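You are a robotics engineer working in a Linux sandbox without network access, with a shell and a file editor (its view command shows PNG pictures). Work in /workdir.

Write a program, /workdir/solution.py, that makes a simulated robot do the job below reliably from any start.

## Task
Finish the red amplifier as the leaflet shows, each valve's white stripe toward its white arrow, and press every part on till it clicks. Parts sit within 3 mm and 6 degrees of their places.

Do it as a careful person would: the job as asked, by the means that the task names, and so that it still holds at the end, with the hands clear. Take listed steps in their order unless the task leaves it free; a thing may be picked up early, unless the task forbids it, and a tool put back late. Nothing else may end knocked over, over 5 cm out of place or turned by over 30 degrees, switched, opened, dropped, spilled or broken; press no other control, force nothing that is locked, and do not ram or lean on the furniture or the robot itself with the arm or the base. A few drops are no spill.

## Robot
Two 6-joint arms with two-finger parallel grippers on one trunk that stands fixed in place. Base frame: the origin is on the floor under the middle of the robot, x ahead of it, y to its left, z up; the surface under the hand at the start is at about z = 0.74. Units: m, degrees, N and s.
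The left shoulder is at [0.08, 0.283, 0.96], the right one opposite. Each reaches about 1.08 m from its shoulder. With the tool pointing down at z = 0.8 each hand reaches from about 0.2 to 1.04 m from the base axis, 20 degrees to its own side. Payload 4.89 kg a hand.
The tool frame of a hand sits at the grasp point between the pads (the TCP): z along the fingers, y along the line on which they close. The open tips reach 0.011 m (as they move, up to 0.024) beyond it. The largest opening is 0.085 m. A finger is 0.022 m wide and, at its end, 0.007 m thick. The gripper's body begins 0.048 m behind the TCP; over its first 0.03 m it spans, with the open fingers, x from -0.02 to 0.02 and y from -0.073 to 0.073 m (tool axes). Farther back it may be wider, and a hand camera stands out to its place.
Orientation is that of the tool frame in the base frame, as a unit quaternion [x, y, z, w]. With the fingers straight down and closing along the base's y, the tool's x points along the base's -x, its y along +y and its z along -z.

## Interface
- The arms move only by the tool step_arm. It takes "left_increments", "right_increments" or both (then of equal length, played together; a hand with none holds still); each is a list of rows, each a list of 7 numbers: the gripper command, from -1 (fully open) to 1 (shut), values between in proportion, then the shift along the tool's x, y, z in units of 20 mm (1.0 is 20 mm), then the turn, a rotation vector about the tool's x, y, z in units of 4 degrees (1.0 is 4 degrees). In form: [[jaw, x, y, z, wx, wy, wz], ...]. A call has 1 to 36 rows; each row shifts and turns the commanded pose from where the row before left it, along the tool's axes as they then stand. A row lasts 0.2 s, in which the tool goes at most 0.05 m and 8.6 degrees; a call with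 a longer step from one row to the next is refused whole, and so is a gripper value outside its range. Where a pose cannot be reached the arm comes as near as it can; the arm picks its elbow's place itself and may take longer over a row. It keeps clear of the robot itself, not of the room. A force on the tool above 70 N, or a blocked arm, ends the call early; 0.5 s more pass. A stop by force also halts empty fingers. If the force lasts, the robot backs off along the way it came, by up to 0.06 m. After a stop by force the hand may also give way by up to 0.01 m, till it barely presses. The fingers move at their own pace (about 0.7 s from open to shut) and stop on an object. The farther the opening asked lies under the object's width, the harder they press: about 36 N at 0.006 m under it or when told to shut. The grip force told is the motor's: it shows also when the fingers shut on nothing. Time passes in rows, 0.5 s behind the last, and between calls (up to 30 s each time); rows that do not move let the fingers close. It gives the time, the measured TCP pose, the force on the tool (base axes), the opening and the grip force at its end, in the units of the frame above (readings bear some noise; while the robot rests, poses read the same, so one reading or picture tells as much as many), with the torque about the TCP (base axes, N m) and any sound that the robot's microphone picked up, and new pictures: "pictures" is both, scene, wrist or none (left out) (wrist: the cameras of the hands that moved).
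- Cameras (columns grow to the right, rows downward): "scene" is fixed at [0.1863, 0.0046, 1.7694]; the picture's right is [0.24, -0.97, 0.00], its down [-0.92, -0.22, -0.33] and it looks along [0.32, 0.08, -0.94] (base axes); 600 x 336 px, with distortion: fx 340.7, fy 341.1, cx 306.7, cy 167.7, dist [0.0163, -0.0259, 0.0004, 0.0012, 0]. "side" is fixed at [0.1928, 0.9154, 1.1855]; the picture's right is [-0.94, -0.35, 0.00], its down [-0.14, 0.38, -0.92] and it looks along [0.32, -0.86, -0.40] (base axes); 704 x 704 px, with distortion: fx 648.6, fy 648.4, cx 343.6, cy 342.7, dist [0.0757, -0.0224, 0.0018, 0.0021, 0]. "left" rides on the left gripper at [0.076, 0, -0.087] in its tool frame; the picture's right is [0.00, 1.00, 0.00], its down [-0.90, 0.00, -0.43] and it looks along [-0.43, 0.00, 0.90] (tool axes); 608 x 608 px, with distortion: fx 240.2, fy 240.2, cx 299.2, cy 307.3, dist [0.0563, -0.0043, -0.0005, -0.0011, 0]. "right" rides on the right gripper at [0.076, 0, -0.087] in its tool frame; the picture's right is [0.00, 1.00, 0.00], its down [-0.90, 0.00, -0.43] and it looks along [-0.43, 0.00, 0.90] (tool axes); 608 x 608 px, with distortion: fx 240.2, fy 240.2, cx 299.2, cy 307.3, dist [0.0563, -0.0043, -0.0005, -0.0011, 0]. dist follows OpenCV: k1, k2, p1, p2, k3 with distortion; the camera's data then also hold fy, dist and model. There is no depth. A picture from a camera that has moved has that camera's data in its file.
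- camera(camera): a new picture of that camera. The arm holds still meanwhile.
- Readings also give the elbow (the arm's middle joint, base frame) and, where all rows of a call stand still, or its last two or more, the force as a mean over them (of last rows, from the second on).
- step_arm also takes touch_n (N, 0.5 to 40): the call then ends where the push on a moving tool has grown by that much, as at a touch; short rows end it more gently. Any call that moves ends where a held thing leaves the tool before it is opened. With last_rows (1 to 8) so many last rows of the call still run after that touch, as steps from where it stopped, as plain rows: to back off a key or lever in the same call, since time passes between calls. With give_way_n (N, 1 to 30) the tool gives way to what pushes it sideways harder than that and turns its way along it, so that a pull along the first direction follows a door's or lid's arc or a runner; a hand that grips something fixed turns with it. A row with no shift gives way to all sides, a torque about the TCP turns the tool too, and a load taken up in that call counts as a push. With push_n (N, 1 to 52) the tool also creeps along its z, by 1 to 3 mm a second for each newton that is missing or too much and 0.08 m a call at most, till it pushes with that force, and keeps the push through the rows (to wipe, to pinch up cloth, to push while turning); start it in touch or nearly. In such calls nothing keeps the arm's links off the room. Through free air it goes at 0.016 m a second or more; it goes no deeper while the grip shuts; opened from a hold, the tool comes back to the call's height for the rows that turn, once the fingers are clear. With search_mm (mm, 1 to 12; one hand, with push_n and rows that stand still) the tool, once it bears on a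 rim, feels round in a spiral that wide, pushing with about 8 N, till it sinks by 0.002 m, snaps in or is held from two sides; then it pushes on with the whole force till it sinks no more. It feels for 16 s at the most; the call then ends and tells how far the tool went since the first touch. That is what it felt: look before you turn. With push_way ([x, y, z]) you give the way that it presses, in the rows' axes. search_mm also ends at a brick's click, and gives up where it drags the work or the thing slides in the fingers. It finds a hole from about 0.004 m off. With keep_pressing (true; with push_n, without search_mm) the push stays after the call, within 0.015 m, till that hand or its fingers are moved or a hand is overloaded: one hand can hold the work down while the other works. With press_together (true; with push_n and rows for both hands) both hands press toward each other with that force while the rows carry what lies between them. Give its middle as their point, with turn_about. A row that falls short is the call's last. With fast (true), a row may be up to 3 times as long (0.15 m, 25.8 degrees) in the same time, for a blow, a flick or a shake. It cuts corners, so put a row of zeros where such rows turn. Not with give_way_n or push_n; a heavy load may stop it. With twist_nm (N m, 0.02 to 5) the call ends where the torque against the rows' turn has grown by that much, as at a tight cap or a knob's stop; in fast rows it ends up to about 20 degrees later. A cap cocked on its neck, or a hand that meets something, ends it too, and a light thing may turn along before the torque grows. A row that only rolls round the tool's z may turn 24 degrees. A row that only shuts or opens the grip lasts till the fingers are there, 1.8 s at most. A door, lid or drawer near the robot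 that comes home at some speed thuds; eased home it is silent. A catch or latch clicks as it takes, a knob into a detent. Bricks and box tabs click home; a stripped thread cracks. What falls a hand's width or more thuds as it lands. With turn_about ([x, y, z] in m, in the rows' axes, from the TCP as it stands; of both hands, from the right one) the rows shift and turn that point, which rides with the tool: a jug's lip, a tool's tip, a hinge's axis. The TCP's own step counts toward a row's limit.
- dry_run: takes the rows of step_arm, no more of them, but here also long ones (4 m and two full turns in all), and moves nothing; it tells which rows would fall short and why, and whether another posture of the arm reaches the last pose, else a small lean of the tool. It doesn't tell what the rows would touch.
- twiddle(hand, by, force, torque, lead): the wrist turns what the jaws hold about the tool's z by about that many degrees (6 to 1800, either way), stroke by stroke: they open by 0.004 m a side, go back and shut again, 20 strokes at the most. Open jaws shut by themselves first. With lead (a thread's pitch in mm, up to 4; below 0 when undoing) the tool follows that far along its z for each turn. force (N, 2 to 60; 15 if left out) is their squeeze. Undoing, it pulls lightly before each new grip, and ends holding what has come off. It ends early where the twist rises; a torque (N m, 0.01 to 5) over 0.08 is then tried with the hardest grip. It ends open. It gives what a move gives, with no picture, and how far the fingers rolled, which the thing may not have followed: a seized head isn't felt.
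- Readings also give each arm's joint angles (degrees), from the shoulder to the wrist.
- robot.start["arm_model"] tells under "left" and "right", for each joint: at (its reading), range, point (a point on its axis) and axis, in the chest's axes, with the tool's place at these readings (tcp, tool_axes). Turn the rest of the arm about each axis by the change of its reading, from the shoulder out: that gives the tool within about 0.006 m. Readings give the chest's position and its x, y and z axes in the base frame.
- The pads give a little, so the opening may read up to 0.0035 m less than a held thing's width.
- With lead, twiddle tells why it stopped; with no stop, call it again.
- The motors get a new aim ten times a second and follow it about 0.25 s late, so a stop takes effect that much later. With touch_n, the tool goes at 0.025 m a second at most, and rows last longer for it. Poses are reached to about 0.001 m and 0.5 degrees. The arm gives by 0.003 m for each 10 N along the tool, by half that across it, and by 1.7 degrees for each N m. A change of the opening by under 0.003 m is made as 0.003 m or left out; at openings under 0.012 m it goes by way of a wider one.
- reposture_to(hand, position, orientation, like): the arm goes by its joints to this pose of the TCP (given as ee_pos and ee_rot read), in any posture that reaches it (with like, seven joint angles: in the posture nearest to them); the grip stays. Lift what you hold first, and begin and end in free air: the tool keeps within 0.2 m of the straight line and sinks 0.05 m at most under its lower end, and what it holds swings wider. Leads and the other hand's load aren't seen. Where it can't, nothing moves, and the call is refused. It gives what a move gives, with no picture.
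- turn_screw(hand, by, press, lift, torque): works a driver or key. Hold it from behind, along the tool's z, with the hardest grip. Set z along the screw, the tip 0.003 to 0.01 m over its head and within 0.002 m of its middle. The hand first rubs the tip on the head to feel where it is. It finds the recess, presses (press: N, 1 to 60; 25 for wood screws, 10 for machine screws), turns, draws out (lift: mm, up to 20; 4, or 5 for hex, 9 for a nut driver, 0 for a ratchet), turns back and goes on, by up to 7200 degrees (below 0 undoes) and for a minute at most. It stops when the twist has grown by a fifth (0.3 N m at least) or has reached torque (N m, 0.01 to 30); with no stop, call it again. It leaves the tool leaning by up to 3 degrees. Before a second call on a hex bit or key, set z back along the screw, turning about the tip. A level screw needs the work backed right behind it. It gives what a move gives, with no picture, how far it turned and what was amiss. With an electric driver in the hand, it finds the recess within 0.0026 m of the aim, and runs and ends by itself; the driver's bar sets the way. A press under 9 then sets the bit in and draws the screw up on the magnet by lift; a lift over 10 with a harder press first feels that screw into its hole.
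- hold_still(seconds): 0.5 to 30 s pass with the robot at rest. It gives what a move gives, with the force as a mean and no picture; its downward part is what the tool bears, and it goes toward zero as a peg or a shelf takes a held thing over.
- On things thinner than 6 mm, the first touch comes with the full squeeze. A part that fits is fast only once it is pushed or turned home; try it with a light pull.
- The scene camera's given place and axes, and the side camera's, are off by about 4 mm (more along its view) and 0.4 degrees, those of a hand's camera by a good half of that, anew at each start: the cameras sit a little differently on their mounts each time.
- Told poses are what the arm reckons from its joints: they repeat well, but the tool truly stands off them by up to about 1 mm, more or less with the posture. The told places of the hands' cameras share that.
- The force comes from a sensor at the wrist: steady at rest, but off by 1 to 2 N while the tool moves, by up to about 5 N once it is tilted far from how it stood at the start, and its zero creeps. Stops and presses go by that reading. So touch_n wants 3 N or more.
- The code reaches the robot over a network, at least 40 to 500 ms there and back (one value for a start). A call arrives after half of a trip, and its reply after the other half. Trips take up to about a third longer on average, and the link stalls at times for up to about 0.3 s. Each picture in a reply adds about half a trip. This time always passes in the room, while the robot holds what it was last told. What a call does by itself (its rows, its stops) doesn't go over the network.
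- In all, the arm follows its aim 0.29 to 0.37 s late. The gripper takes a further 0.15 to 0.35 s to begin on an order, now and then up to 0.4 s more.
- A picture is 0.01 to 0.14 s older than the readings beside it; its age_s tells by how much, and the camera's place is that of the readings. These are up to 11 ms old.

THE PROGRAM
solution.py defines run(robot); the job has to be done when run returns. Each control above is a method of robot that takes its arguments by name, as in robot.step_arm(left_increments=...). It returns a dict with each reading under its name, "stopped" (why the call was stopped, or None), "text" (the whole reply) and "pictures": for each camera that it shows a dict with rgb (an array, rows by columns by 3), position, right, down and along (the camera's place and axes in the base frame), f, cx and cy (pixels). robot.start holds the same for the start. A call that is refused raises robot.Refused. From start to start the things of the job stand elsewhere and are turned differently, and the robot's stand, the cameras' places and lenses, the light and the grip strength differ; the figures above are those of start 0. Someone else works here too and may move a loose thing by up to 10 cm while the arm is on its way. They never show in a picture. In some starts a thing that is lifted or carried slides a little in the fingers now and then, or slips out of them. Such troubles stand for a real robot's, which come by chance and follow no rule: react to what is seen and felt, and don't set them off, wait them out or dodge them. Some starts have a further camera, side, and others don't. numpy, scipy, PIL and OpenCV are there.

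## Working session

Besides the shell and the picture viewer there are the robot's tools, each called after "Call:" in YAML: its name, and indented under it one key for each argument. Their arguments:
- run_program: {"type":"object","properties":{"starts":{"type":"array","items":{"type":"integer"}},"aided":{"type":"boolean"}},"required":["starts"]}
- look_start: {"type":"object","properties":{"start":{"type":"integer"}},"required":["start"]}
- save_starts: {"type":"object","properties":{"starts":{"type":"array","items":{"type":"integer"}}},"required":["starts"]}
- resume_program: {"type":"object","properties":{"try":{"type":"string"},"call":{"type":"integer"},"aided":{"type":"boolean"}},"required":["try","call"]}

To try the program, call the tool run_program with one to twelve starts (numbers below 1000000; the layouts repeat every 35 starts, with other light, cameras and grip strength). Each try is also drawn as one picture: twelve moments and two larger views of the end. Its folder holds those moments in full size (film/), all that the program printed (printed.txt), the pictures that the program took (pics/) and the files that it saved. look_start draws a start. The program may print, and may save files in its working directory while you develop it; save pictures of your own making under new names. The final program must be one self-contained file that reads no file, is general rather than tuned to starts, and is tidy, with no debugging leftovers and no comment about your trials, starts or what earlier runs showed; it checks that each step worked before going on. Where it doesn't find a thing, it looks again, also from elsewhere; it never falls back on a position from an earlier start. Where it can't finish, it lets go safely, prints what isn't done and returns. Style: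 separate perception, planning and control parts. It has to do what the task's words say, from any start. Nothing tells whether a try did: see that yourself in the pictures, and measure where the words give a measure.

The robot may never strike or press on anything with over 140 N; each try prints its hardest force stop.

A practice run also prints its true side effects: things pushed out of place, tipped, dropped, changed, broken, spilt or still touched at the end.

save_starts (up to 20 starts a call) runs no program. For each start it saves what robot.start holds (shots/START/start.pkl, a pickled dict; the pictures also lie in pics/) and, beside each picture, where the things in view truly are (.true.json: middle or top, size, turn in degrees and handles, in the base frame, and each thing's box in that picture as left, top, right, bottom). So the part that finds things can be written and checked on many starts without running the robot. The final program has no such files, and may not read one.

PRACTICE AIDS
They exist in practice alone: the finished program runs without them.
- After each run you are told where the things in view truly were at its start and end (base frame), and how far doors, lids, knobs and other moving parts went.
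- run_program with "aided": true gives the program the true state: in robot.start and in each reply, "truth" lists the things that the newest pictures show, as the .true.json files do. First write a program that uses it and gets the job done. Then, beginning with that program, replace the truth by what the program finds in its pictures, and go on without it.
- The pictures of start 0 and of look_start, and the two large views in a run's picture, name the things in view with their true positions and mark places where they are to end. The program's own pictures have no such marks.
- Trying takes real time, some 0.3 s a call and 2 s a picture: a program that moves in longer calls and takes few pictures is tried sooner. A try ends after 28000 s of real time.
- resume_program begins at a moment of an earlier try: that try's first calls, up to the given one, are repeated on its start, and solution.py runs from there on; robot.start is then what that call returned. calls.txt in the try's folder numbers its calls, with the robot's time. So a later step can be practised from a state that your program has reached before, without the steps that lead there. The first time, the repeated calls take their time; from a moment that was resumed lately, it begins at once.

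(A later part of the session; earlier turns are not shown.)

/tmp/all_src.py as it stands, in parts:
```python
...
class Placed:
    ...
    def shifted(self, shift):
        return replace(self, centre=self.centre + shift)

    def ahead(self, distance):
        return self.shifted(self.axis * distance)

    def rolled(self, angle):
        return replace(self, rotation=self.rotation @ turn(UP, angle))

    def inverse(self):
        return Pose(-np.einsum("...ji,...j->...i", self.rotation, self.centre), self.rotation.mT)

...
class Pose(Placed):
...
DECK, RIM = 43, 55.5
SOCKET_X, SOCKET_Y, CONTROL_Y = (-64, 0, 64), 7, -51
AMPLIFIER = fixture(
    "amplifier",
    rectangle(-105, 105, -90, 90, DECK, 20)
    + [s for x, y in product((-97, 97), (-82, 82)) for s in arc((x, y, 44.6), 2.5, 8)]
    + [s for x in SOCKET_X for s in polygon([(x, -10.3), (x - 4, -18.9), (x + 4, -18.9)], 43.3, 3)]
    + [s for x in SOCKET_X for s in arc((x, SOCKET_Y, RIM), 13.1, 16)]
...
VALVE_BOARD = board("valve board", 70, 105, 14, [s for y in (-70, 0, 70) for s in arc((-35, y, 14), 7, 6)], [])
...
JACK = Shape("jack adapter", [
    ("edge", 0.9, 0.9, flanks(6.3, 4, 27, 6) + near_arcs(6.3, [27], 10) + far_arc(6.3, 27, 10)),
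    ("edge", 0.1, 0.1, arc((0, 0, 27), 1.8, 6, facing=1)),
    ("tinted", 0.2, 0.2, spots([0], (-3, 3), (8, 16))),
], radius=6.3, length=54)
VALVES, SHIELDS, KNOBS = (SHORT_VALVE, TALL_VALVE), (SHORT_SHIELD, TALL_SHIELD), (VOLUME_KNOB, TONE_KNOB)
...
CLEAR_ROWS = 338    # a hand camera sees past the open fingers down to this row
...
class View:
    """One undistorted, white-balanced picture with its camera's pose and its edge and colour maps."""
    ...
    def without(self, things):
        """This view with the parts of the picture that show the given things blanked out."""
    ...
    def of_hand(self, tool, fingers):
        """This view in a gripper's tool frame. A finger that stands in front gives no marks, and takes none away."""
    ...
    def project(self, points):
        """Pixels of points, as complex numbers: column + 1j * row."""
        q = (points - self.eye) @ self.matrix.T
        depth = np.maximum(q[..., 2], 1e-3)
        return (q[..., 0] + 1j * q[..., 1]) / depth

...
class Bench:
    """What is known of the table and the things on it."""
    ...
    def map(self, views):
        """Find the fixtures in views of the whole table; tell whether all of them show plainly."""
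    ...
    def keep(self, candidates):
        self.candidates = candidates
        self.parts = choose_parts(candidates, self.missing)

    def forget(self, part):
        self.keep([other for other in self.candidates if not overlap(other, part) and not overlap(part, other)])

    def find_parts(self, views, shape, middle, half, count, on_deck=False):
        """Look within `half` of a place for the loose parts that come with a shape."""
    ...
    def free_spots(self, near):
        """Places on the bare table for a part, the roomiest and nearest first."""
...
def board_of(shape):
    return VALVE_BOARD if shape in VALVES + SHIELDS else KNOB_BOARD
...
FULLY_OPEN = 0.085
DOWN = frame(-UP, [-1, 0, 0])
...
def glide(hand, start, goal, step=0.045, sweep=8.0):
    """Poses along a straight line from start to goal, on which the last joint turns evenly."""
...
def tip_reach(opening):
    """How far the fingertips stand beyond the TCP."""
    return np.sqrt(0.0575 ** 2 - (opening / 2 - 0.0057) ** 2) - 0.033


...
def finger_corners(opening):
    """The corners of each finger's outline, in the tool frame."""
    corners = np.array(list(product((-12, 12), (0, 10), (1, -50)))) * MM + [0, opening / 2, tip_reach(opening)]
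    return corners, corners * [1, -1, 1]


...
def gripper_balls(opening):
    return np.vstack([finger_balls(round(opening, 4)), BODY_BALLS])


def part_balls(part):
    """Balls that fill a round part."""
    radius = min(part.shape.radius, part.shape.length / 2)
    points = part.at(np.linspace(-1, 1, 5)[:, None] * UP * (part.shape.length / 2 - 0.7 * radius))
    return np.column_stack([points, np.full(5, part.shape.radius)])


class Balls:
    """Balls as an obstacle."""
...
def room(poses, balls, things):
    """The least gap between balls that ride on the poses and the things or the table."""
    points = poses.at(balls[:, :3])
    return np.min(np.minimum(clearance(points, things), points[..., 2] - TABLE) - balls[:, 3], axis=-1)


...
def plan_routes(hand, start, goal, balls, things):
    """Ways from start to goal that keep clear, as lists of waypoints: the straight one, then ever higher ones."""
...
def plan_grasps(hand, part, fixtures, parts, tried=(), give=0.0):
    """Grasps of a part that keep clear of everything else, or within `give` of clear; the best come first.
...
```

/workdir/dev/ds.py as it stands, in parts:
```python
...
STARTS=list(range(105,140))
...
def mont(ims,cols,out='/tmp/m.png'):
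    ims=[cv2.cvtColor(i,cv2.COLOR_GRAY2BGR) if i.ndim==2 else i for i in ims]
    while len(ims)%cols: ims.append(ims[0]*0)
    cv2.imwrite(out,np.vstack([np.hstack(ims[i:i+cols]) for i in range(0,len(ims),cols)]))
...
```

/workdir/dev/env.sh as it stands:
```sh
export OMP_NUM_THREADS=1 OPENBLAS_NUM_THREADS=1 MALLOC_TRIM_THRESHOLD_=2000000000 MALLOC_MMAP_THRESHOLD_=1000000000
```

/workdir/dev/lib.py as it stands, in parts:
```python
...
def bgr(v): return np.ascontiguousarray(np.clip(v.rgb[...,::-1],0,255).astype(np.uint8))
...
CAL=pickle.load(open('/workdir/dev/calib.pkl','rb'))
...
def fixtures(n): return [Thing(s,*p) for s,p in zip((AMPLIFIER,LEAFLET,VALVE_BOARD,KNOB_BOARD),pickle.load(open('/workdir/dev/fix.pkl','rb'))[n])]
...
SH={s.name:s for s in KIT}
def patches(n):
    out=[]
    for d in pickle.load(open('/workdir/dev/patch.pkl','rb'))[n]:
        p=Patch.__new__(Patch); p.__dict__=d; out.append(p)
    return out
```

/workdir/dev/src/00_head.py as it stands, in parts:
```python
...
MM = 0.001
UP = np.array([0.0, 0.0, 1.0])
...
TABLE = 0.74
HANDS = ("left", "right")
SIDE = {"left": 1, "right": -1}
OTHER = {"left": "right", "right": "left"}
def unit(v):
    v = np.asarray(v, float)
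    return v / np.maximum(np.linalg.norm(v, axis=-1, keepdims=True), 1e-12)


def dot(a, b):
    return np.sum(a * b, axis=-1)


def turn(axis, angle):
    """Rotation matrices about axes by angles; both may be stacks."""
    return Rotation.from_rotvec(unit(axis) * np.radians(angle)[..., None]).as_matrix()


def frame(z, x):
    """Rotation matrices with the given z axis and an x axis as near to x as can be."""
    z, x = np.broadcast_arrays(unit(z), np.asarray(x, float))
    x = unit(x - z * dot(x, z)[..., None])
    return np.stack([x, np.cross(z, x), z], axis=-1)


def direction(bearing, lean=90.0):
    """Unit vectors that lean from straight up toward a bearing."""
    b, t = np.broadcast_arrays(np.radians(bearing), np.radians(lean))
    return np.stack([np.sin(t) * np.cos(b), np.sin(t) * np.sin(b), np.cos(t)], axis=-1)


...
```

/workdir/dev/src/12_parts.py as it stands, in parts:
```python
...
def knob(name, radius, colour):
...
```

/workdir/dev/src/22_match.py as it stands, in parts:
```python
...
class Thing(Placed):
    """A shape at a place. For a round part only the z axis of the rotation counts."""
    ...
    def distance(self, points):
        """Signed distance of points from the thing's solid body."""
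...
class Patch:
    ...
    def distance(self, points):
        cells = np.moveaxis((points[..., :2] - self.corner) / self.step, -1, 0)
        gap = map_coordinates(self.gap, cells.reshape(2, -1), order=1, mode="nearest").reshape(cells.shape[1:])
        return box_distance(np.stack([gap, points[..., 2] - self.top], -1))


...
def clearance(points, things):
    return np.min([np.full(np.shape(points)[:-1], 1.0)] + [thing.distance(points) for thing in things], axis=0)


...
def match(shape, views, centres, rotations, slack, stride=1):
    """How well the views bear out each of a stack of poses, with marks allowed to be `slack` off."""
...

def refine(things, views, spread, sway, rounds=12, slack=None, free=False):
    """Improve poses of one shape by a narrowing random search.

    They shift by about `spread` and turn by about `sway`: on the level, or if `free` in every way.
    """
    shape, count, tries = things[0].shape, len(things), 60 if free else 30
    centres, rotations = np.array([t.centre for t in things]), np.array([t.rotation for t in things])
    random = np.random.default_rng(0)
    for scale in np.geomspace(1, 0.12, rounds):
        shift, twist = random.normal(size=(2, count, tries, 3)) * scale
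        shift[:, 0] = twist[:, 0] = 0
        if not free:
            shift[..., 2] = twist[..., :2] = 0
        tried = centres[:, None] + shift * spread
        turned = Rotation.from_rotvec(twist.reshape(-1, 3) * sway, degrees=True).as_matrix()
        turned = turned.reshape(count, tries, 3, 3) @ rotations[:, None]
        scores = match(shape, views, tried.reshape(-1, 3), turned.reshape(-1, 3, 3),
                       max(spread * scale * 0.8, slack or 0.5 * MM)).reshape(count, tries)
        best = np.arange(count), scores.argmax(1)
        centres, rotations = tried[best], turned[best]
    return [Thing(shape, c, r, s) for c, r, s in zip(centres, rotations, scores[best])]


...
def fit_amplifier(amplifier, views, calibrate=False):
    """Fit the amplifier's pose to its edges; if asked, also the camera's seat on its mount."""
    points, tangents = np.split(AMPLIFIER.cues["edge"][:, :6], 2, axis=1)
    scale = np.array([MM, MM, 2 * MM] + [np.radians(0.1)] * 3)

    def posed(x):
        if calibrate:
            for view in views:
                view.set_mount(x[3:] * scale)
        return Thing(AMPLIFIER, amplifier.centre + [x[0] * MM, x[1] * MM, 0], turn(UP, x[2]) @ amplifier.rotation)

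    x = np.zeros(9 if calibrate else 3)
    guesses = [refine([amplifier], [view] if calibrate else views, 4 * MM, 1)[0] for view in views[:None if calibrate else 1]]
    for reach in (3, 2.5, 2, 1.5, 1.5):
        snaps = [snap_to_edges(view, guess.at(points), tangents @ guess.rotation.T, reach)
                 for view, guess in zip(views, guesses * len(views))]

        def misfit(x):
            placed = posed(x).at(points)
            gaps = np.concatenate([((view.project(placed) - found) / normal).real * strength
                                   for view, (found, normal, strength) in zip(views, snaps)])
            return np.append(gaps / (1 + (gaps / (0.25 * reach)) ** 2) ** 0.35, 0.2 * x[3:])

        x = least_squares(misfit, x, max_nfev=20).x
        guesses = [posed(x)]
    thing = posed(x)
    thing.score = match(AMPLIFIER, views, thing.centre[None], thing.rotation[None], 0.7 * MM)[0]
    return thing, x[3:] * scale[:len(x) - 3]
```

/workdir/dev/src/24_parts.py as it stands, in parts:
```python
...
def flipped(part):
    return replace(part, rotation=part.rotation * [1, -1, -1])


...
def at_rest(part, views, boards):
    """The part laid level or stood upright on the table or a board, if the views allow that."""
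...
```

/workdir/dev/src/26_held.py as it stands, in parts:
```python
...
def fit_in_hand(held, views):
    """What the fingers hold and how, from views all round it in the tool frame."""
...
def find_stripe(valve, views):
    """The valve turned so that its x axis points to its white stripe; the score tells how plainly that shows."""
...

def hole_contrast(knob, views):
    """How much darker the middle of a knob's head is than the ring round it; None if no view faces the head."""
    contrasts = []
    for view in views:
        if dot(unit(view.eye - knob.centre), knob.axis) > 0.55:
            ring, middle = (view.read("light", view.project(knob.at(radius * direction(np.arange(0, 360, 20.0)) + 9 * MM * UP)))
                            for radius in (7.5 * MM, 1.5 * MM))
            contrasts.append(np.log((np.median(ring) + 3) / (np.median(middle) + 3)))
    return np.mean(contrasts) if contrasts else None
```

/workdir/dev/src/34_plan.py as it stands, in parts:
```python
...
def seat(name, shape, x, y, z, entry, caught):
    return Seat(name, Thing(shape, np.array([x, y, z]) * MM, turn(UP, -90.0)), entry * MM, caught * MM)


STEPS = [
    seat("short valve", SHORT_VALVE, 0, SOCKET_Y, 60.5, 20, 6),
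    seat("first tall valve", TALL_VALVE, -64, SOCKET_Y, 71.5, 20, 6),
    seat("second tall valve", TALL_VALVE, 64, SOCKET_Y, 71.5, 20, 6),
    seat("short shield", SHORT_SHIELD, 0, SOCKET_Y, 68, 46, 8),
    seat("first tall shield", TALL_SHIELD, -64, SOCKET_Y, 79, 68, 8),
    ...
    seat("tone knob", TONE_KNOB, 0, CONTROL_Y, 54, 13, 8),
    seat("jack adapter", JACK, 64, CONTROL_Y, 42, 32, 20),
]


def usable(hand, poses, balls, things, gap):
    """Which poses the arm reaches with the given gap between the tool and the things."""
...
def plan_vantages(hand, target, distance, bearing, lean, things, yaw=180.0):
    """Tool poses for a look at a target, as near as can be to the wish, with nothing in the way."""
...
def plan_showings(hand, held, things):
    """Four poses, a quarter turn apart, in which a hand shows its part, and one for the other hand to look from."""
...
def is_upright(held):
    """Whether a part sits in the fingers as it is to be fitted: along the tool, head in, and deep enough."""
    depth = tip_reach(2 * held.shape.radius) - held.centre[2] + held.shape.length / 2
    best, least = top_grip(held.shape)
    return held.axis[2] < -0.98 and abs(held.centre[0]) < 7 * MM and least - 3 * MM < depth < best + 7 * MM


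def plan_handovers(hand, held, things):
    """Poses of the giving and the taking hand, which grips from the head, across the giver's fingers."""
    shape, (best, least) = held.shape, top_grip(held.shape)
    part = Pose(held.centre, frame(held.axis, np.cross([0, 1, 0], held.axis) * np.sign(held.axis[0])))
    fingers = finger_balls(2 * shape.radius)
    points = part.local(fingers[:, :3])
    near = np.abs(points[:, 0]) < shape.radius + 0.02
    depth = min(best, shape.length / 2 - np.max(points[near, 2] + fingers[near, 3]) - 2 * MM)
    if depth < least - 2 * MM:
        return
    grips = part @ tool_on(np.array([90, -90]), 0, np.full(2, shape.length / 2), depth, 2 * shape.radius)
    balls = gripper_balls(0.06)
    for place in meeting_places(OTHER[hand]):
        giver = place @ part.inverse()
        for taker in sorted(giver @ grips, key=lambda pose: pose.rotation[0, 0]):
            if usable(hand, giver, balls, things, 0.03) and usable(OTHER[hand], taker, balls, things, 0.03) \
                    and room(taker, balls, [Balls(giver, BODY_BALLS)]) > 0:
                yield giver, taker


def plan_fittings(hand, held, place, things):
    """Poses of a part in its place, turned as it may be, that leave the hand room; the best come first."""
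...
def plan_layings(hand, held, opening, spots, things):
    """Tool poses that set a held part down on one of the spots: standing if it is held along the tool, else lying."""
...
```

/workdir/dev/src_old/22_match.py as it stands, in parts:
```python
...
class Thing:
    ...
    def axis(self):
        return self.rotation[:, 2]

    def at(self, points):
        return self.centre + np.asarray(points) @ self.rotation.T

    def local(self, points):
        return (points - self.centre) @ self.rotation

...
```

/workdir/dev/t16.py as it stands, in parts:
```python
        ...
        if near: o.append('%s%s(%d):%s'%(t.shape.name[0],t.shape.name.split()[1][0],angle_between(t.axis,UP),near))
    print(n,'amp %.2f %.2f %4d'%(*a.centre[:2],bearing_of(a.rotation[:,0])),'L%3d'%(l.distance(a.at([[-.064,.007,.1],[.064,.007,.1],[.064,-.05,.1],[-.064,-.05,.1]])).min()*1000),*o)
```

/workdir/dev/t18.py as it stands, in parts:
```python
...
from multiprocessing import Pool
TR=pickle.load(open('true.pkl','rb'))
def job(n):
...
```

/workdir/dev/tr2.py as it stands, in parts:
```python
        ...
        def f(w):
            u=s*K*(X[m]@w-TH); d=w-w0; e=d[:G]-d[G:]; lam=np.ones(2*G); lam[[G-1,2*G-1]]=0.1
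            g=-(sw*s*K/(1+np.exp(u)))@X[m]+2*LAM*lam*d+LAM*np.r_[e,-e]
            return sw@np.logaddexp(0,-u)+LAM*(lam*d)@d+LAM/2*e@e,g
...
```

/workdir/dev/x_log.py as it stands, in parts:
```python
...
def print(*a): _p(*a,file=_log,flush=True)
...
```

```bash
cd /workdir/dev; . ./env.sh; sed -i 's/np.cross(\[0, 1, 0\], held.axis) \* np.sign(held.axis\[0\])/np.cross([0, np.copysign(1, held.axis[0]), 0], held.axis)/' src/34_plan.py
cat > src/50_arm.py <<'E'


# ---------------------------------------------------------------------------------------------
# Control
# ---------------------------------------------------------------------------------------------

HEADROOM = 0.125    # nothing but the leaflet stands higher over the table


class Setback(Exception):
    """A step did not work out; it may be tried again."""


class Arm:
    """One arm with its gripper and camera. Every move starts from the pose that was last measured."""

    def __init__(self, robot, hand):
        self.robot, self.hand, self.reply = robot, hand, robot.start
        self.opening = FULLY_OPEN
        self.mount = np.zeros(6)
        self.held = None    # the part in the fingers, placed in the tool frame
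        self.clicks = 0

    def read(self, name):
        return np.array(self.reply[f"{self.hand}_{name}"], float)

    @property
    def pose(self):
        return Pose(self.read("ee_pos"), Rotation.from_quat(self.read("ee_rot")).as_matrix())

    @property
    def width(self):
        return float(np.clip(self.read("gripper_width"), 0, FULLY_OPEN))

    @property
    def balls(self):
        return np.vstack([gripper_balls(self.width), *([part_balls(self.held)] if self.held else [])])

    def rows(self, poses):
        jaw, rows = 1 - 2 * self.opening / FULLY_OPEN, []
        for before, after in zip([self.pose, *poses], poses):
            step = before.inverse() @ after
            rows.append([jaw, *step.centre / 0.02, *Rotation.from_matrix(step.rotation).as_rotvec(degrees=True) / 4])
        return np.array(rows).tolist()

    def play(self, poses, **options):
        """Go through poses; tell whether the robot stopped early."""
        rows = self.rows(list(poses))
        for first in range(0, len(rows), 36):
            self.reply = self.robot.step_arm(**{f"{self.hand}_increments": rows[first:first + 36]}, **options)
            self.clicks += any(sound in str(self.reply.get("heard")) for sound in ("snap", "click"))
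            if self.held and self.width < 4 * MM:
                name, self.held = self.held.shape.name, None
                raise Setback(f"the {name} slipped out of the {self.hand} hand")
            if self.reply["stopped"]:
                return True
        return False

    def path(self, waypoints, *strides):
        return [pose for a, b in zip([self.pose, *waypoints], waypoints) for pose in glide(self.hand, a, b, *strides)]

    def can_follow(self, waypoints):
        try:
            answer = self.robot.dry_run(**{f"{self.hand}_increments": self.rows(self.path(waypoints, 0.12, 30))})
        except self.robot.Refused:
            return False
        return "fall short" not in answer["text"]

    def move(self, *waypoints):
        """Go through free air: briskly where the tool is high or backs away, else ready to stop at a touch."""
        poses, balls = self.path(waypoints), self.balls

        def is_risky(step):
            before, after = step
            way = unit(after.centre - before.centre)
            return room(after, balls, []) < HEADROOM and way[2] < 0.95 and dot(way, after.axis) > -0.95

        for risky, steps in groupby(zip([self.pose, *poses], poses), is_risky):
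            if self.play([after for _, after in steps], **({"touch_n": 12} if risky else {})):
                raise Setback(f"the {self.hand} arm was stopped on its way: {self.reply['stopped']}")
        if np.linalg.norm(self.pose.centre - waypoints[-1].centre) > 0.012:
            raise Setback(f"the {self.hand} arm fell short")

    def travel(self, goals, things):
        """Go to the first of the goals to which there is a clear way; tell which it was."""
        for index, goal in enumerate(goals):
            for route in plan_routes(self.hand, self.pose, goal, self.balls, things):
                if self.can_follow(route):
                    self.move(*route)
                    return index
        raise Setback(f"the {self.hand} arm found no clear way")

    def settle(self, goal):
        """Go to a pose nearby and take out what error is left."""
        for _ in range(3):
            error = self.pose.inverse() @ goal
            if np.linalg.norm(error.centre) < 0.25 * MM and Rotation.from_matrix(error.rotation).magnitude() < 0.004:
                return
            self.move(goal)

    def feel(self, goal, force=4.0, step=0.004):
        """Go toward a pose; tell whether the tool touched something on the way."""
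        return self.play(self.path([goal], step), touch_n=force)

    def press(self, goal, force=30.0):
        """Press toward a pose, which the arm's give keeps it from, and ease off; tell whether something clicked."""
        clicks, unloaded = self.clicks, self.read("ft_force")
        self.feel(goal, force, 0.002)
        for _ in range(3):
            load = (self.read("ft_force") - unloaded)[2]
            if load > 3:
                self.play([self.pose.shifted(UP * load / 3500)])
        return self.clicks > clicks

    def grip(self, opening):
        self.opening = float(np.clip(opening, 0, FULLY_OPEN))
        self.play([self.pose])

    def take(self, part, width):
        """Shut the fingers on a part, if they meet something of the right width."""
        opening = self.opening
        self.grip(0)
        if not -4 * MM < self.width - width < 4 * MM:
            self.grip(opening)
            raise Setback(f"the {self.hand} hand missed the {part.shape.name}")
        self.held = self.pose.inverse() @ part

    def let_go(self, play=0.014):
        """Open the fingers a little; tell where the part was left."""
        part, self.held = self.pose @ self.held, None
        self.grip(self.width + play)
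        return part

    def look(self, rows=CLEAR_ROWS):
        return View(self.robot.camera(camera=self.hand)["pictures"][self.hand], self.mount, rows)
E
cat > src/60_job.py <<'E'


class Job:
    """The work on the amplifier, step by step."""

    def __init__(self, robot):
        self.arms = {hand: Arm(robot, hand) for hand in HANDS}
        self.bench = Bench()
        self.overviews = {}
        self.tried = []    # grasps
        self.calibrated = self.surveyed = False

    def partner(self, arm):
        return self.arms[OTHER[arm.hand]]

    # Getting about

    def obstacles(self, arm):
        other = self.partner(arm)
        return (self.bench.things if self.bench.amplifier else []) + [Balls(other.pose, other.balls)]

    def park(self, arm):
        rest = Pose(np.array([0.42, 0.48 * SIDE[arm.hand], 1.08]), DOWN)
        if np.linalg.norm(arm.pose.centre - rest.centre) > 0.02:
            arm.travel([rest], self.obstacles(arm))

    def go(self, arm, goals):
        """Send the other arm out of the way, and this one to the first goal that it can get to."""
        self.park(self.partner(arm))
        return arm.travel(goals, self.obstacles(arm))

    # Looking

    def look_at(self, arm, target, distance, bearing, lean, yaw=180.0):
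        arm.grip(FULLY_OPEN) if arm.opening < FULLY_OPEN else None
        self.go(arm, plan_vantages(arm.hand, target, distance, bearing, lean, self.bench.things, yaw))
        return arm.look()

    def map_table(self):
        """Find the fixtures from high up, with more and other views as long as one is in doubt."""
        self.overviews = {hand: [] for hand in HANDS}
        for places in ([(0.68, 0.2, 0), (0.47, 0.25, 0)], [(0.7, 0.15, 20)], [(0.55, 0.05, 0), (0.55, 0.42, 0)]):
            for hand, arm in self.arms.items():
                arm.grip(FULLY_OPEN)
                for x, y, tilt in places:
                    goal = Pose(np.array([x, y * SIDE[hand], 1.1]), turn([0, -1, 0], tilt) @ DOWN)
                    self.go(arm, [goal, goal.shifted([-0.05, 0, 0])])
                    self.overviews[hand].append(arm.look())
            if self.bench.map(sum(self.overviews.values(), [])):
                return
        if self.bench.amplifier.score < 0.5:
            raise Setback("the amplifier was not found")

    def calibrate(self, arm):
        """Find how the camera sits on its hand, from three views of the amplifier."""
        target = self.bench.amplifier.at([0, -0.02, DECK * MM])
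        views = [self.look_at(arm, target + 0.045 * direction(yaw), 0.2, 0, 0, yaw) for yaw in (90, 180, 270)]
        amplifier, mount = fit_amplifier(self.bench.amplifier, views, calibrate=True)
        if min(score_of(amplifier, [view]) for view in views) < 0.7:
            raise Setback("the amplifier is not where it was")
        self.bench.amplifier, arm.mount = amplifier, mount

    def survey(self):
        self.map_table()
        if not self.calibrated:
            for arm in self.arms.values():
                self.calibrate(arm)
            self.calibrated = True
            self.map_table()
        self.surveyed = True

    def search(self, shape, effort):
        """Look for a kind of part: round its board at first, then round the amplifier and from other sides."""
        bench = self.bench
        board = next(board for board in bench.boards if board.shape is board_of(shape))
        middle = (bench.amplifier if effort % 2 else board).centre
        arm = self.arms["left" if (board.shape is VALVE_BOARD) == (effort < 3) else "right"]
        views = [self.look_at(arm, middle + [x, 0, 0], 0.3, bearing + 30 * effort, 15)
                 for x, bearing in ((-0.06, -90), (0.06, -90), (0.06, 90), (-0.06, 90))]
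        half = (0.3 if board.shape is VALVE_BOARD else 0.2) + 0.15 * min(effort, 2)
        bench.find_parts(views + self.overviews[arm.hand], shape, middle, half, 12, on_deck=effort % 2 == 1)

    def look_closely(self, arm, guess, doubt):
        """See a guessed part from near by; return it if it shows plainly there."""
        bench = self.bench
        views = [self.look_at(arm, guess.centre, 0.2, bearing + 60 * doubt, 22) for bearing in (120, 0, -120)]
        on_deck = bench.amplifier.distance(guess.centre * [1, 1, 0] + TABLE * UP) < 0
        views, grounds = bench.find_parts(views, guess.shape, guess.centre, 0.065, 5, on_deck)
        near = [part for part in bench.parts if part.shape is guess.shape and np.linalg.norm(part.centre - guess.centre) < 0.04]
        part = min(near, key=lambda part: np.linalg.norm(part.centre - guess.centre), default=None)
        if part is None or part.score < 0.24 - 0.03 * doubt:
            bench.keep([other for other in bench.candidates if other is not guess and other is not part])
            return None
        rested = at_rest(part, views, grounds)
        part.centre, part.rotation = rested.centre, rested.rotation
        return part

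    # Fetching

    def grasps(self, arm, part, give=0.0):
        return plan_grasps(arm.hand, part, self.bench.fixtures, self.bench.parts, self.tried, give)

    def handiest(self, parts):
        """Of some parts, the one that is best to grasp: (merit, arm, part)."""
        options = []
        for part in parts:
            near = self.arms["left" if part.centre[1] > self.bench.amplifier.centre[1] else "right"]
            for arm in (near, self.partner(near)):
                merit = max((grasp.merit for grasp in self.grasps(arm, part)), default=0) - 2 * (arm is not near)
                options.append((merit + 30 * min(part.score - 0.25, 0), arm, part))
                if merit > 10:
                    break
        return max(options, key=lambda option: option[0])

    def locate(self, shape):
        """Find a loose part of a shape, or one that is in its way; return it with the arm that saw it."""
        effort = 0
        for _ in range(14):
            guesses = [part for part in self.bench.parts if part.shape is shape]
            if not guesses:
                self.search(shape, effort)
                effort += 1
                continue
            _, arm, guess = self.handiest(guesses)
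            part = self.look_closely(arm, guess, effort)
            if part:
                merit, arm, _ = self.handiest([part])
                neighbours = [other for other in self.bench.parts if other is not part and other.score > 0.25
                              and clearance(part_balls(other)[:, :3], [part]).min() < other.shape.radius + 0.02]
                better = self.handiest(neighbours) if merit < 8 and neighbours else (0,)
                return better[1:] if better[0] > max(merit, 8) else (arm, part)
        raise Setback(f"no {shape.name} was found")

    def pick(self, arm, part):
        """Take a part off the table; return the grasp."""
        grasps = self.grasps(arm, part) or self.grasps(arm, part, 2 * MM) or self.grasps(arm, part, 5 * MM)
        grasps = [grasp for grasp in grasps if grasp.merit > grasps[0].merit - 3]
        grasp = grasps[self.go(arm, [grasp.pose.ahead(-0.07) for grasp in grasps])]
        self.tried.append(grasp.pose)
        arm.grip(grasp.opening)
        arm.settle(grasp.pose.ahead(-0.03))
        if not arm.feel(grasp.pose, 5):
            arm.settle(grasp.pose)
        elif grasp.pose.local(arm.pose.centre)[2] < -3 * MM:
            raise Setback(f"the fingers met something on their way to the {part.shape.name}")
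        arm.take(part, grasp.width)
        self.bench.forget(part)
        arm.move(arm.pose.shifted(0.06 * UP))
        return grasp

    def put_down(self, arm):
        bench, opening = self.bench, min(arm.width + 0.014, FULLY_OPEN)
        layings = plan_layings(arm.hand, arm.held, opening, bench.free_spots(arm.pose.centre), bench.things)
        poses = list(islice(layings, 12))
        pose = poses[self.go(arm, [pose.shifted(0.03 * UP) for pose in poses])]
        arm.feel(pose.shifted(-0.008 * UP), 4, 0.002)
        bench.laid = replace(arm.let_go(), score=0.3)
        bench.keep(bench.candidates + [bench.laid])
        arm.move(arm.pose.ahead(-0.06))

    def inspect(self, arm):
        """Show the held part to the other hand's camera, and learn what it is and how it sits in the fingers."""
        viewer, views = self.partner(arm), []
        showings = list(islice(plan_showings(arm.hand, arm.held, self.bench.things), 6))
        shows, eye = showings[arm.travel([shows[0] for shows, _ in showings], self.obstacles(arm))]
        viewer.grip(FULLY_OPEN)
        viewer.travel([eye], self.obstacles(viewer))
        for pose in shows:
            arm.move(pose)
            views.append(viewer.look().of_hand(arm.pose, finger_corners(arm.width)))
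        held = fit_in_hand(arm.held, views)
        if held.shape in KNOBS:
            held = head_up(held, views + [arm.look(480).of_hand(arm.pose, [])])
        elif held.shape in VALVES and is_upright(held):
            held = find_stripe(held, views)
        arm.held = held

    def hand_over(self, giver):
        """Let the other hand take the held part by its head; return that arm, or None if there is no way to."""
        taker = self.partner(giver)
        plans = list(islice(plan_handovers(giver.hand, giver.held, self.bench.things), 8))
        if not plans:
            return None
        taker.move(taker.pose.ahead(-0.08))
        give, take = plans[giver.travel([give for give, _ in plans], self.obstacles(giver))]
        take = giver.pose @ give.inverse() @ take
        taker.grip(giver.width + 0.02)
        taker.travel([take.ahead(-0.075)], self.obstacles(taker))
        taker.settle(take.ahead(-0.045))
        if taker.feel(take, 6):
            raise Setback("the hands met")
        taker.settle(take)
        taker.take(giver.pose @ giver.held, giver.width)
        giver.let_go(0.035)
        giver.move(giver.pose.ahead(-0.07))
        return taker

    def fetch(self, shape):
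        """Get a part into a hand, ready to be fitted; return that arm, or None if a part was only laid out anew."""
        arm, part = self.locate(shape)
        if self.pick(arm, part).firm and part.shape is shape:
            if shape is not JACK or not is_upright(arm.held):
                self.inspect(arm)
            if arm.held.shape is shape and not is_upright(arm.held):
                taker = self.hand_over(arm)
                if taker:
                    arm = taker
                    self.inspect(arm)
            if arm.held.shape is shape and is_upright(arm.held):
                return arm
        self.put_down(arm)
        return None

    # Fitting

    def check_amplifier(self, arm, views):
        """Add a view past the held part, and fit the amplifier's pose to all of them."""
        bench = self.bench
        views.append(arm.look().without([Balls(arm.pose, part_balls(arm.held)), *bench.home]))
        amplifier, _ = fit_amplifier(bench.amplifier, views)
        if score_of(amplifier, views[-1:]) < 0.5:
            raise Setback("the amplifier is not where it was")
        bench.amplifier = amplifier

    def fit(self, arm, seat):
        """Set the held part into its seat and press it home; tell whether the arm could get there."""
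        bench, views = self.bench, []
        rolls = plan_fittings(arm.hand, arm.held, bench.amplifier @ seat.part, bench.things)[:8]
        if not rolls:
            return False

        def tool(roll, height):
            return ((bench.amplifier @ seat.part).rolled(roll) @ arm.held.inverse()).shifted(height * UP)

        roll = rolls[self.go(arm, [tool(roll, max(seat.entry + 0.04, 0.1)) for roll in rolls])]
        self.check_amplifier(arm, views)
        arm.move(tool(roll, seat.entry + 0.012))
        self.check_amplifier(arm, views)
        arm.settle(tool(roll, seat.entry + 0.005))
        lift = seat.entry
        for offset in PECKS:
            home = tool(roll, 0).shifted(offset)
            arm.settle(home.shifted((lift + 0.004) * UP))
            arm.feel(home, 4, 0.002)
            lift = arm.pose.centre[2] - home.centre[2]
            if lift < seat.caught:
                break
            arm.move(arm.pose.shifted(0.004 * UP))
        else:
            arm.move(tool(roll, seat.entry + 0.03))
            raise Setback(f"the {seat.name} did not go in")
        clicked = arm.press(home.shifted(-0.014 * UP))
        bench.laid = arm.let_go(0.012)
        arm.move(arm.pose.shifted(0.06 * UP))
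        if not clicked and not self.press_home(arm, seat):
            raise Setback(f"the {seat.name} did not click")
        bench.fitted.append(seat.part)
        bench.missing.remove(seat.part.shape)
        bench.keep(bench.candidates)
        return True

    def press_home(self, arm, seat):
        """Press on a part's head with the shut fingers; tell whether it clicked."""
        head = (self.bench.amplifier @ seat.part).ahead(seat.part.shape.length / 2)
        contact = Pose(head.centre, frame(-UP, arm.pose.rotation[:, 0])).ahead(-tip_reach(0))
        arm.grip(0)
        arm.settle(contact.ahead(-seat.caught - 0.005))
        clicked = arm.press(contact.ahead(0.016), 36)
        arm.move(contact.ahead(-0.05))
        return clicked

    # The whole

    def recover(self):
        """Back both hands off, lay down what they hold and forget where things were."""
        self.surveyed = False
        for arm in sorted(self.arms.values(), key=lambda arm: arm.held is not None):
            for _ in range(3):
                try:
                    if room(arm.pose, arm.balls, self.obstacles(arm)) < 0.03:
                        arm.move(arm.pose.ahead(-0.05))
                    if arm.held:
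                        self.put_down(arm)
                    self.park(arm)
                    break
                except Setback as setback:
                    print(setback)

    def complete(self, seat):
        for _ in range(12):
            try:
                if not self.surveyed:
                    self.survey()
                arm = self.fetch(seat.part.shape)
                if arm and self.fit(arm, seat):
                    return True
                if arm:
                    self.put_down(arm)
            except Setback as setback:
                print(f"{seat.name}: {setback}")
                self.recover()
        return False


def run(robot):
    job = Job(robot)
    left = list(STEPS)
    while left and job.complete(left[0]):
        print(f"The {left.pop(0).name} is fitted.")
    job.recover()
    if left:
        print("Not done: " + ", ".join(seat.name for seat in left) + ".")
E
python - <<'E'
s=open('/workdir/dev/src/34_plan.py').read()
s=s.replace('''    seat("jack adapter", JACK, 64, CONTROL_Y, 42, 32, 20),
]
''','''    seat("jack adapter", JACK, 64, CONTROL_Y, 42, 32, 20),
]
PECKS = [radius * MM * direction(bearing) for radius, count in ((0, 1), (1.6, 6), (3.2, 10))
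         for bearing in np.arange(count) * 360 / count]    # shifts to try where a part stands on the rim
''')
open('/workdir/dev/src/34_plan.py','w').write(s)
s=open('/workdir/dev/src/22_match.py').read()
s=s.replace('''def refine(things''','''def score_of(thing, views, slack=MM):
    return match(thing.shape, views, thing.centre[None], thing.rotation[None], slack)[0]


def refine(things''')
s=s.replace("thing.score = match(AMPLIFIER, views, thing.centre[None], thing.rotation[None], 0.7 * MM)[0]","thing.score = score_of(thing, views)")
open('/workdir/dev/src/22_match.py','w').write(s)
s=open('/workdir/dev/src/26_held.py').read()
s=s[:s.index('def hole_contrast')]+'''def hole_contrast(knob, views):
    """How much darker the middle of a knob's head is than the ring round it; a doubtful value if no view faces it."""
    contrasts = []
    for view in views:
        if dot(unit(view.eye - knob.centre), knob.axis) > 0.55:
            ring, middle = (view.read("light", view.project(knob.at(radius * direction(np.arange(0, 360, 20.0)) + 9 * MM * UP)))
                            for radius in (7.5 * MM, 1.5 * MM))
            contrasts.append(np.log((np.median(ring) + 3) / (np.median(middle) + 3)))
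    return np.mean(contrasts or [0.25])


def head_up(knob, views):
    """The knob with its ends told apart: the foot has the hole."""
    return min(knob, flipped(knob), key=lambda way: hole_contrast(way, views))
'''
open('/workdir/dev/src/26_held.py','w').write(s)
E
cat > t22.py <<'E'
from lib import *
from multiprocessing import Pool
TR=pickle.load(open('true.pkl','rb'))
def job(n):
    M=load(n); b=Bench(); b.amplifier,b.leaflet,b.valve_board,b.knob_board=fixtures(n); b.floor,b.clutter=patches(n); t0=time.time()
    T=[Thing(SH[p['name']],p['centre'],p['R']) for p in TR[n]]; j=T[8]
    b.find_parts(views(n,M,'right','high')+views(n,M,'right','mid'),JACK,b.knob_board.centre,0.2,12)
    o='%d far '%n+' '.join('%s %.2f d%.0f'%(p.shape.name[0],p.score,1000*min(np.linalg.norm(t.centre-p.centre) for t in T if t.shape is p.shape)) for p in b.parts)
    o+=' falseJ %.2f'%max([p.score for p in b.candidates if p.shape is JACK and np.linalg.norm(p.centre-j.centre)>0.02]+[0])
    vs,g=b.find_parts(views(n,M,'right','close|jack'),JACK,j.centre,0.065,5)
    p=[p for p in b.parts if p.shape is JACK]
    if p: q=at_rest(p[0],vs,g); o+=' | near %.2f %s %s rest %s'%(p[0].score,((p[0].centre-j.centre)*1000).round(1),p[0].axis.round(2),((q.centre-j.centre)*1000).round(1))
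    a=[score_of(Thing(AMPLIFIER,*CAL[n,h][:2]),[v]) for h in HANDS for v in views(n,M,h,'amp')]
    print(o,'amp %.2f'%min(a),'%.0fs'%(time.time()-t0),flush=True)
Pool(2).map(job,STARTS,1)
E
python t22.py | sort
```

```text
105 far v 0.76 d1 j 0.54 d93 t 0.35 d8 falseJ 0.54 | near 0.64 [-0.3 -0.6 -0.5] [0.02 0.02 1.  ] rest [0. 0. 0.] amp 1.20 9s
106 far v 0.59 d1 j 0.59 d0 t 0.49 d2 falseJ 0.53 | near 0.68 [-0.3 -0.1  0.2] [0.01 0.01 1.  ] rest [-0. -0.  0.] amp 1.39 8s
107 far v 0.67 d1 j 0.55 d1 t 0.48 d2 falseJ 0.53 | near 0.67 [-0.3 -0.3 -0.5] [0.02 0.01 1.  ] rest [ 0. -0.  0.] amp 1.43 7s
108 far v 0.57 d2 j 0.53 d6 t 0.46 d1 falseJ 0.50 | near 0.70 [-0.6 -0.   0.3] [ 0.02 -0.    1.  ] rest [0.  0.1 0. ] amp 1.34 7s
109 far j 0.50 d2 t 0.49 d3 v 0.13 d1 falseJ 0.46 | near 0.67 [-0.4 -0.3 -0.3] [0.02 0.01 1.  ] rest [0. 0. 0.] amp 1.45 6s
110 far t 0.52 d2 j 0.51 d50 v 0.49 d1 falseJ 0.51 | near 0.68 [-0.  -0.   0.1] [-0.  0.  1.] rest [0. 0. 0.] amp 1.37 7s
111 far t 0.70 d1 v 0.63 d1 j 0.60 d2 falseJ 0.53 | near 0.70 [-0.  -0.3 -0.3] [0.   0.01 1.  ] rest [ 0. -0.  0.] amp 1.54 9s
112 far t 0.67 d1 j 0.61 d1 v 0.60 d2 falseJ 0.52 | near 0.70 [-0.4 -0.5 -0.6] [0.02 0.02 1.  ] rest [-0.   0.1  0. ] amp 1.34 7s
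113 far v 0.70 d2 j 0.53 d2 t 0.52 d2 falseJ 0.53 | near 0.68 [-0.6  0.1 -0.3] [ 0.03 -0.01  1.  ] rest [-0. -0.  0.] amp 1.35 7s
114 far t 0.63 d2 j 0.57 d3 v 0.29 d1 falseJ 0.50 | near 0.69 [ 0.1 -0.1 -0.1] [-0.    0.01  1.  ] rest [-0. -0.  0.] amp 1.43 8s
115 far t 0.69 d2 v 0.69 d1 j 0.59 d171 falseJ 0.59 | near 0.68 [-0.6 -0.1  0.5] [0.02 0.01 1.  ] rest [-0. -0.  0.] amp 1.30 8s
116 far t 0.65 d1 v 0.60 d1 j 0.57 d3 falseJ 0.57 | near 0.66 [-0.6  0.3 -0.2] [ 0.03 -0.01  1.  ] rest [-0. -0.  0.] amp 1.43 8s
117 far j 0.53 d1 t 0.50 d4 v 0.31 d1 falseJ 0.50 | near 0.65 [-0.4 -0.6 -0.7] [0.03 0.02 1.  ] rest [0. 0. 0.] amp 1.31 9s
118 far v 0.64 d1 t 0.58 d2 j 0.53 d2 falseJ 0.47 | near 0.69 [-0.6 -0.2  1. ] [0.01 0.   1.  ] rest [-0.  0.  0.] amp 1.42 9s
119 far v 0.59 d1 t 0.59 d1 j 0.58 d3 falseJ 0.53 | near 0.69 [-1.3  0.3  0.4] [ 0.05 -0.01  1.  ] rest [-0. -0.  0.] amp 1.44 8s
120 far v 0.60 d1 j 0.58 d1 t 0.50 d2 falseJ 0.54 | near 0.68 [-0.4 -0.6 -0.4] [0.02 0.02 1.  ] rest [-0. -0.  0.] amp 1.41 8s
121 far v 0.61 d1 t 0.51 d1 j 0.50 d52 falseJ 0.50 | near 0.65 [-0.5 -0.1  0.2] [0.02 0.   1.  ] rest [-0.  -0.1  0. ] amp 1.35 7s
122 far v 0.60 d0 j 0.57 d1 t 0.52 d3 falseJ 0.50 | near 0.68 [-0.  0.  0.] [0. 0. 1.] rest [-0.  0.  0.] amp 1.37 8s
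123 far j 0.57 d2 v 0.51 d1 t 0.49 d0 falseJ 0.56 | near 0.67 [-0.6 -0.   0.3] [ 0.02 -0.    1.  ] rest [ 0. -0.  0.] amp 0.74 9s
124 far v 0.65 d0 t 0.57 d1 j 0.56 d2 falseJ 0.52 | near 0.69 [0. 0. 0.] [0. 0. 1.] rest [0. 0. 0.] amp 1.56 8s
125 far j 0.50 d171 v 0.45 d1 t 0.39 d3 falseJ 0.50 | near 0.68 [-0.6 -0.   0.3] [0.02 0.   1.  ] rest [ 0. -0.  0.] amp 1.26 8s
126 far v 0.63 d1 j 0.59 d3 t 0.57 d1 falseJ 0.55 | near 0.69 [0. 0. 0.] [0. 0. 1.] rest [0. 0. 0.] amp 1.35 9s
127 far v 0.67 d1 j 0.57 d1 t 0.53 d2 falseJ 0.55 | near 0.65 [-0.4 -0.3 -0.3] [0.02 0.01 1.  ] rest [-0. -0.  0.] amp 1.41 9s
128 far v 0.72 d0 j 0.57 d1 t 0.41 d3 falseJ 0.53 | near 0.67 [-0.1 -0.2 -0.1] [0. 0. 1.] rest [ 0. -0.  0.] amp 1.43 9s
129 far v 0.64 d1 t 0.61 d2 j 0.55 d4 falseJ 0.53 | near 0.67 [0. 0. 0.] [0. 0. 1.] rest [-0.  0.  0.] amp 1.32 8s
130 far v 0.64 d1 j 0.58 d1 t 0.47 d2 falseJ 0.47 | near 0.69 [-0.5  0.1  0.6] [0.01 0.   1.  ] rest [ 0. -0.  0.] amp 1.41 8s
131 far j 0.58 d2 t 0.52 d1 v 0.51 d1 falseJ 0.55 | near 0.67 [-0.7  0.2  0.8] [ 0.02 -0.01  1.  ] rest [-0.  0.  0.] amp 0.59 9s
132 far v 0.64 d2 j 0.54 d1 t 0.41 d0 falseJ 0.52 | near 0.67 [-0.  -0.   0.1] [-0.  0.  1.] rest [-0. -0.  0.] amp 1.17 10s
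133 far v 0.58 d1 j 0.56 d4 t 0.50 d1 falseJ 0.53 | near 0.70 [-0.2 -0.2  0.3] [0.01 0.01 1.  ] rest [-0. -0.  0.] amp 1.32 9s
134 far j 0.58 d2 t 0.50 d2 v 0.47 d1 falseJ 0.51 | near 0.67 [-0.9  0.1  0.6] [0.03 0.   1.  ] rest [-0.  0.  0.] amp 1.21 10s
135 far v 0.61 d2 j 0.58 d2 t 0.50 d1 falseJ 0.51 | near 0.68 [0. 0. 0.] [0. 0. 1.] rest [0. 0. 0.] amp 1.39 10s
136 far v 0.66 d2 j 0.54 d2 t 0.49 d2 falseJ 0.51 | near 0.69 [-0.8 -0.4  0.2] [0.03 0.02 1.  ] rest [-0.1 -0.   0. ] amp 1.30 9s
137 far j 0.59 d2 t 0.55 d2 v 0.42 d1 falseJ 0.53 | near 0.68 [-0.  -0.   0.1] [-0.  0.  1.] rest [-0.  0.  0.] amp 1.37 9s
138 far j 0.50 d170 v 0.42 d1 t 0.37 d3 falseJ 0.50 | near 0.69 [-0.6  0.   0.4] [0.02 0.   1.  ] rest [ 0. -0.  0.] amp 1.42 9s
139 far v 0.68 d1 j 0.58 d2 t 0.50 d1 falseJ 0.54 | near 0.69 [-0.2 -0.2  0.3] [0.01 0.01 1.  ] rest [-0. -0.  0.] amp 1.34 8s
```

```bash
cd /workdir/dev; . ./env.sh; cat tr2.py; cat > t23.py <<'E'
from lib import *
TR=pickle.load(open('true.pkl','rb')); ims=[]
for n in STARTS[::3]:
    M=load(n); p=TR[n][8]
    for v in views(n,M,'right','close|jack')[:1]+views(n,M,'right','mid')[:1]:
        c=v.project(p['centre']+0.015*UP); x,y=int(c.real),int(c.imag); im=bgr(v)[max(y-30,0):y+30,x-30:x+30]; 
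        q=v.project(p['centre']+0.02*UP); w=v.project(p['centre']+[0.012,0.012,0.003]); f=lambda q:np.log(v.rgb[int(q.imag),int(q.real)]+10)
        print(n,(f(q)@[[1,0],[-1,1],[0,-1]]).round(2),f(q)[1].round(1),(f(w)@[[1,0],[-1,1],[0,-1]]).round(2),f(w)[1].round(1))
        ims.append(cv2.resize(im,(240,240),interpolation=2))
mont(ims,6)
E
python t23.py
```

```text
# fit cue weights
import sys,pickle,re,numpy as np
from scipy.optimize import minimize
np.set_printoptions(precision=2,suppress=True,linewidth=200)
D=[(n,*r) for f in sys.argv[2:] for n,rs in pickle.load(open(f'feat{f}.pkl','rb')).items() for r in rs]
src=open('src/12_parts.py').read(); LAM=float(sys.argv[1])
pat=r'(\n        \((?:"[a-z ]+"|colour), )(-?\d\.\d\d), (-?\d\.\d\d)'
W=np.array([[float(m[2]),float(m[3])] for m in re.finditer(pat,src)])
W0=np.array([[float(m[2]),float(m[3])] for m in re.finditer(pat,open('parts0.py').read())])
o=0; new=W.copy()
for fam in('valve','shield','knob'):
    R=[d for d in D if d[1].endswith(fam)]
    X=np.vstack([r[3] for r in R]); y=np.concatenate([r[4] for r in R]); N=np.concatenate([[r[0]]*len(r[4]) for r in R]); grp=np.concatenate([[i]*len(r[4]) for i,r in enumerate(R)])
    z=np.concatenate([r[5] for r in R])
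    k=y>=0; X,y,N,z=X[k],y[k],N[k],z[k]; G=X.shape[1]//2; w0=W0[o:o+G].T.ravel()
    K=14.0; TH=0.3
    def fit(m):
        sw=np.where(y[m]==1,1.0,0.5)*np.where((np.abs(z[m])>0.9)&(y[m]==1),1.5,1); s=2*y[m]-1
        def f(w):
            u=s*K*(X[m]@w-TH); d=w-w0; e=d[:G]-d[G:]; lam=np.ones(2*G); lam[[G-1,2*G-1]]=0.1
            g=-(sw*s*K/(1+np.exp(u)))@X[m]+2*LAM*lam*d+LAM*np.r_[e,-e]
            return sw@np.logaddexp(0,-u)+LAM*(lam*d)@d+LAM/2*e@e,g
        return minimize(f,w0,jac=True,method='L-BFGS-B').x
    cv=np.zeros(len(y))
    for i in range(5): cv[N%5==i]=X[N%5==i]@fit(N%5!=i)
    w=fit(N>0); old=X@W[o:o+G].T.ravel()
    for nm,s in(('old',old),('cv',cv),('fit',X@w)):
        print(fam,nm,'pos',(y==1).sum(),np.percentile(s[y==1],[0,1,5,50]),'neg',(y==0).sum(),np.percentile(s[y==0],[50,95,99,100]),'overlap %.3f'%min(((s[y==1]<t).mean()+(s[y==0]>t).mean()) for t in np.arange(0,1,.01)))
    new[o:o+G]=w.reshape(2,G).T; o+=G
it=iter(new)
def sub(m):
    a,b=next(it); return '%s%.2f, %.2f'%(m[1],round(a,2)+0.0,round(b,2)+0.0)
open('parts_new.py','w').write(re.sub(pat,sub,src))
105 [0.16 0.87] 5.0 [0.15 0.29] 5.0
105 [0.19 0.94] 4.6 [0.23 0.44] 4.3
108 [0.16 0.79] 5.1 [0.13 0.23] 5.0
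108 [0.21 0.76] 4.6 [0.24 0.44] 4.3
111 [0.21 0.99] 4.7 [0.17 0.35] 4.8
111 [0.23 0.88] 4.6 [0.25 0.5 ] 4.1
114 [0.18 0.84] 5.0 [0.14 0.25] 5.0
114 [0.25 0.86] 4.4 [0.27 0.48] 4.3
117 [0.21 0.89] 4.8 [0.19 0.33] 4.8
117 [0.21 0.89] 4.7 [0.26 0.51] 4.2
120 [0.18 0.91] 5.0 [0.16 0.29] 5.0
120 [0.23 0.87] 4.6 [0.26 0.46] 4.2
123 [0.19 0.89] 5.2 [0.15 0.32] 5.0
123 [0.21 0.84] 4.8 [0.31 0.52] 4.3
126 [0.19 0.88] 5.0 [0.18 0.36] 4.9
126 [0.23 0.92] 4.7 [0.26 0.48] 4.5
129 [0.19 0.91] 5.0 [0.15 0.3 ] 5.0
129 [0.21 0.74] 4.8 [0.24 0.46] 4.5
132 [0.19 0.88] 4.8 [0.16 0.35] 4.8
132 [0.21 0.89] 4.6 [0.23 0.49] 4.4
135 [0.17 0.89] 5.0 [0.17 0.3 ] 5.0
135 [0.23 0.91] 4.6 [0.25 0.45] 4.3
138 [0.16 0.82] 5.1 [0.13 0.26] 5.0
138 [0.22 0.96] 4.6 [0.23 0.43] 4.3
```

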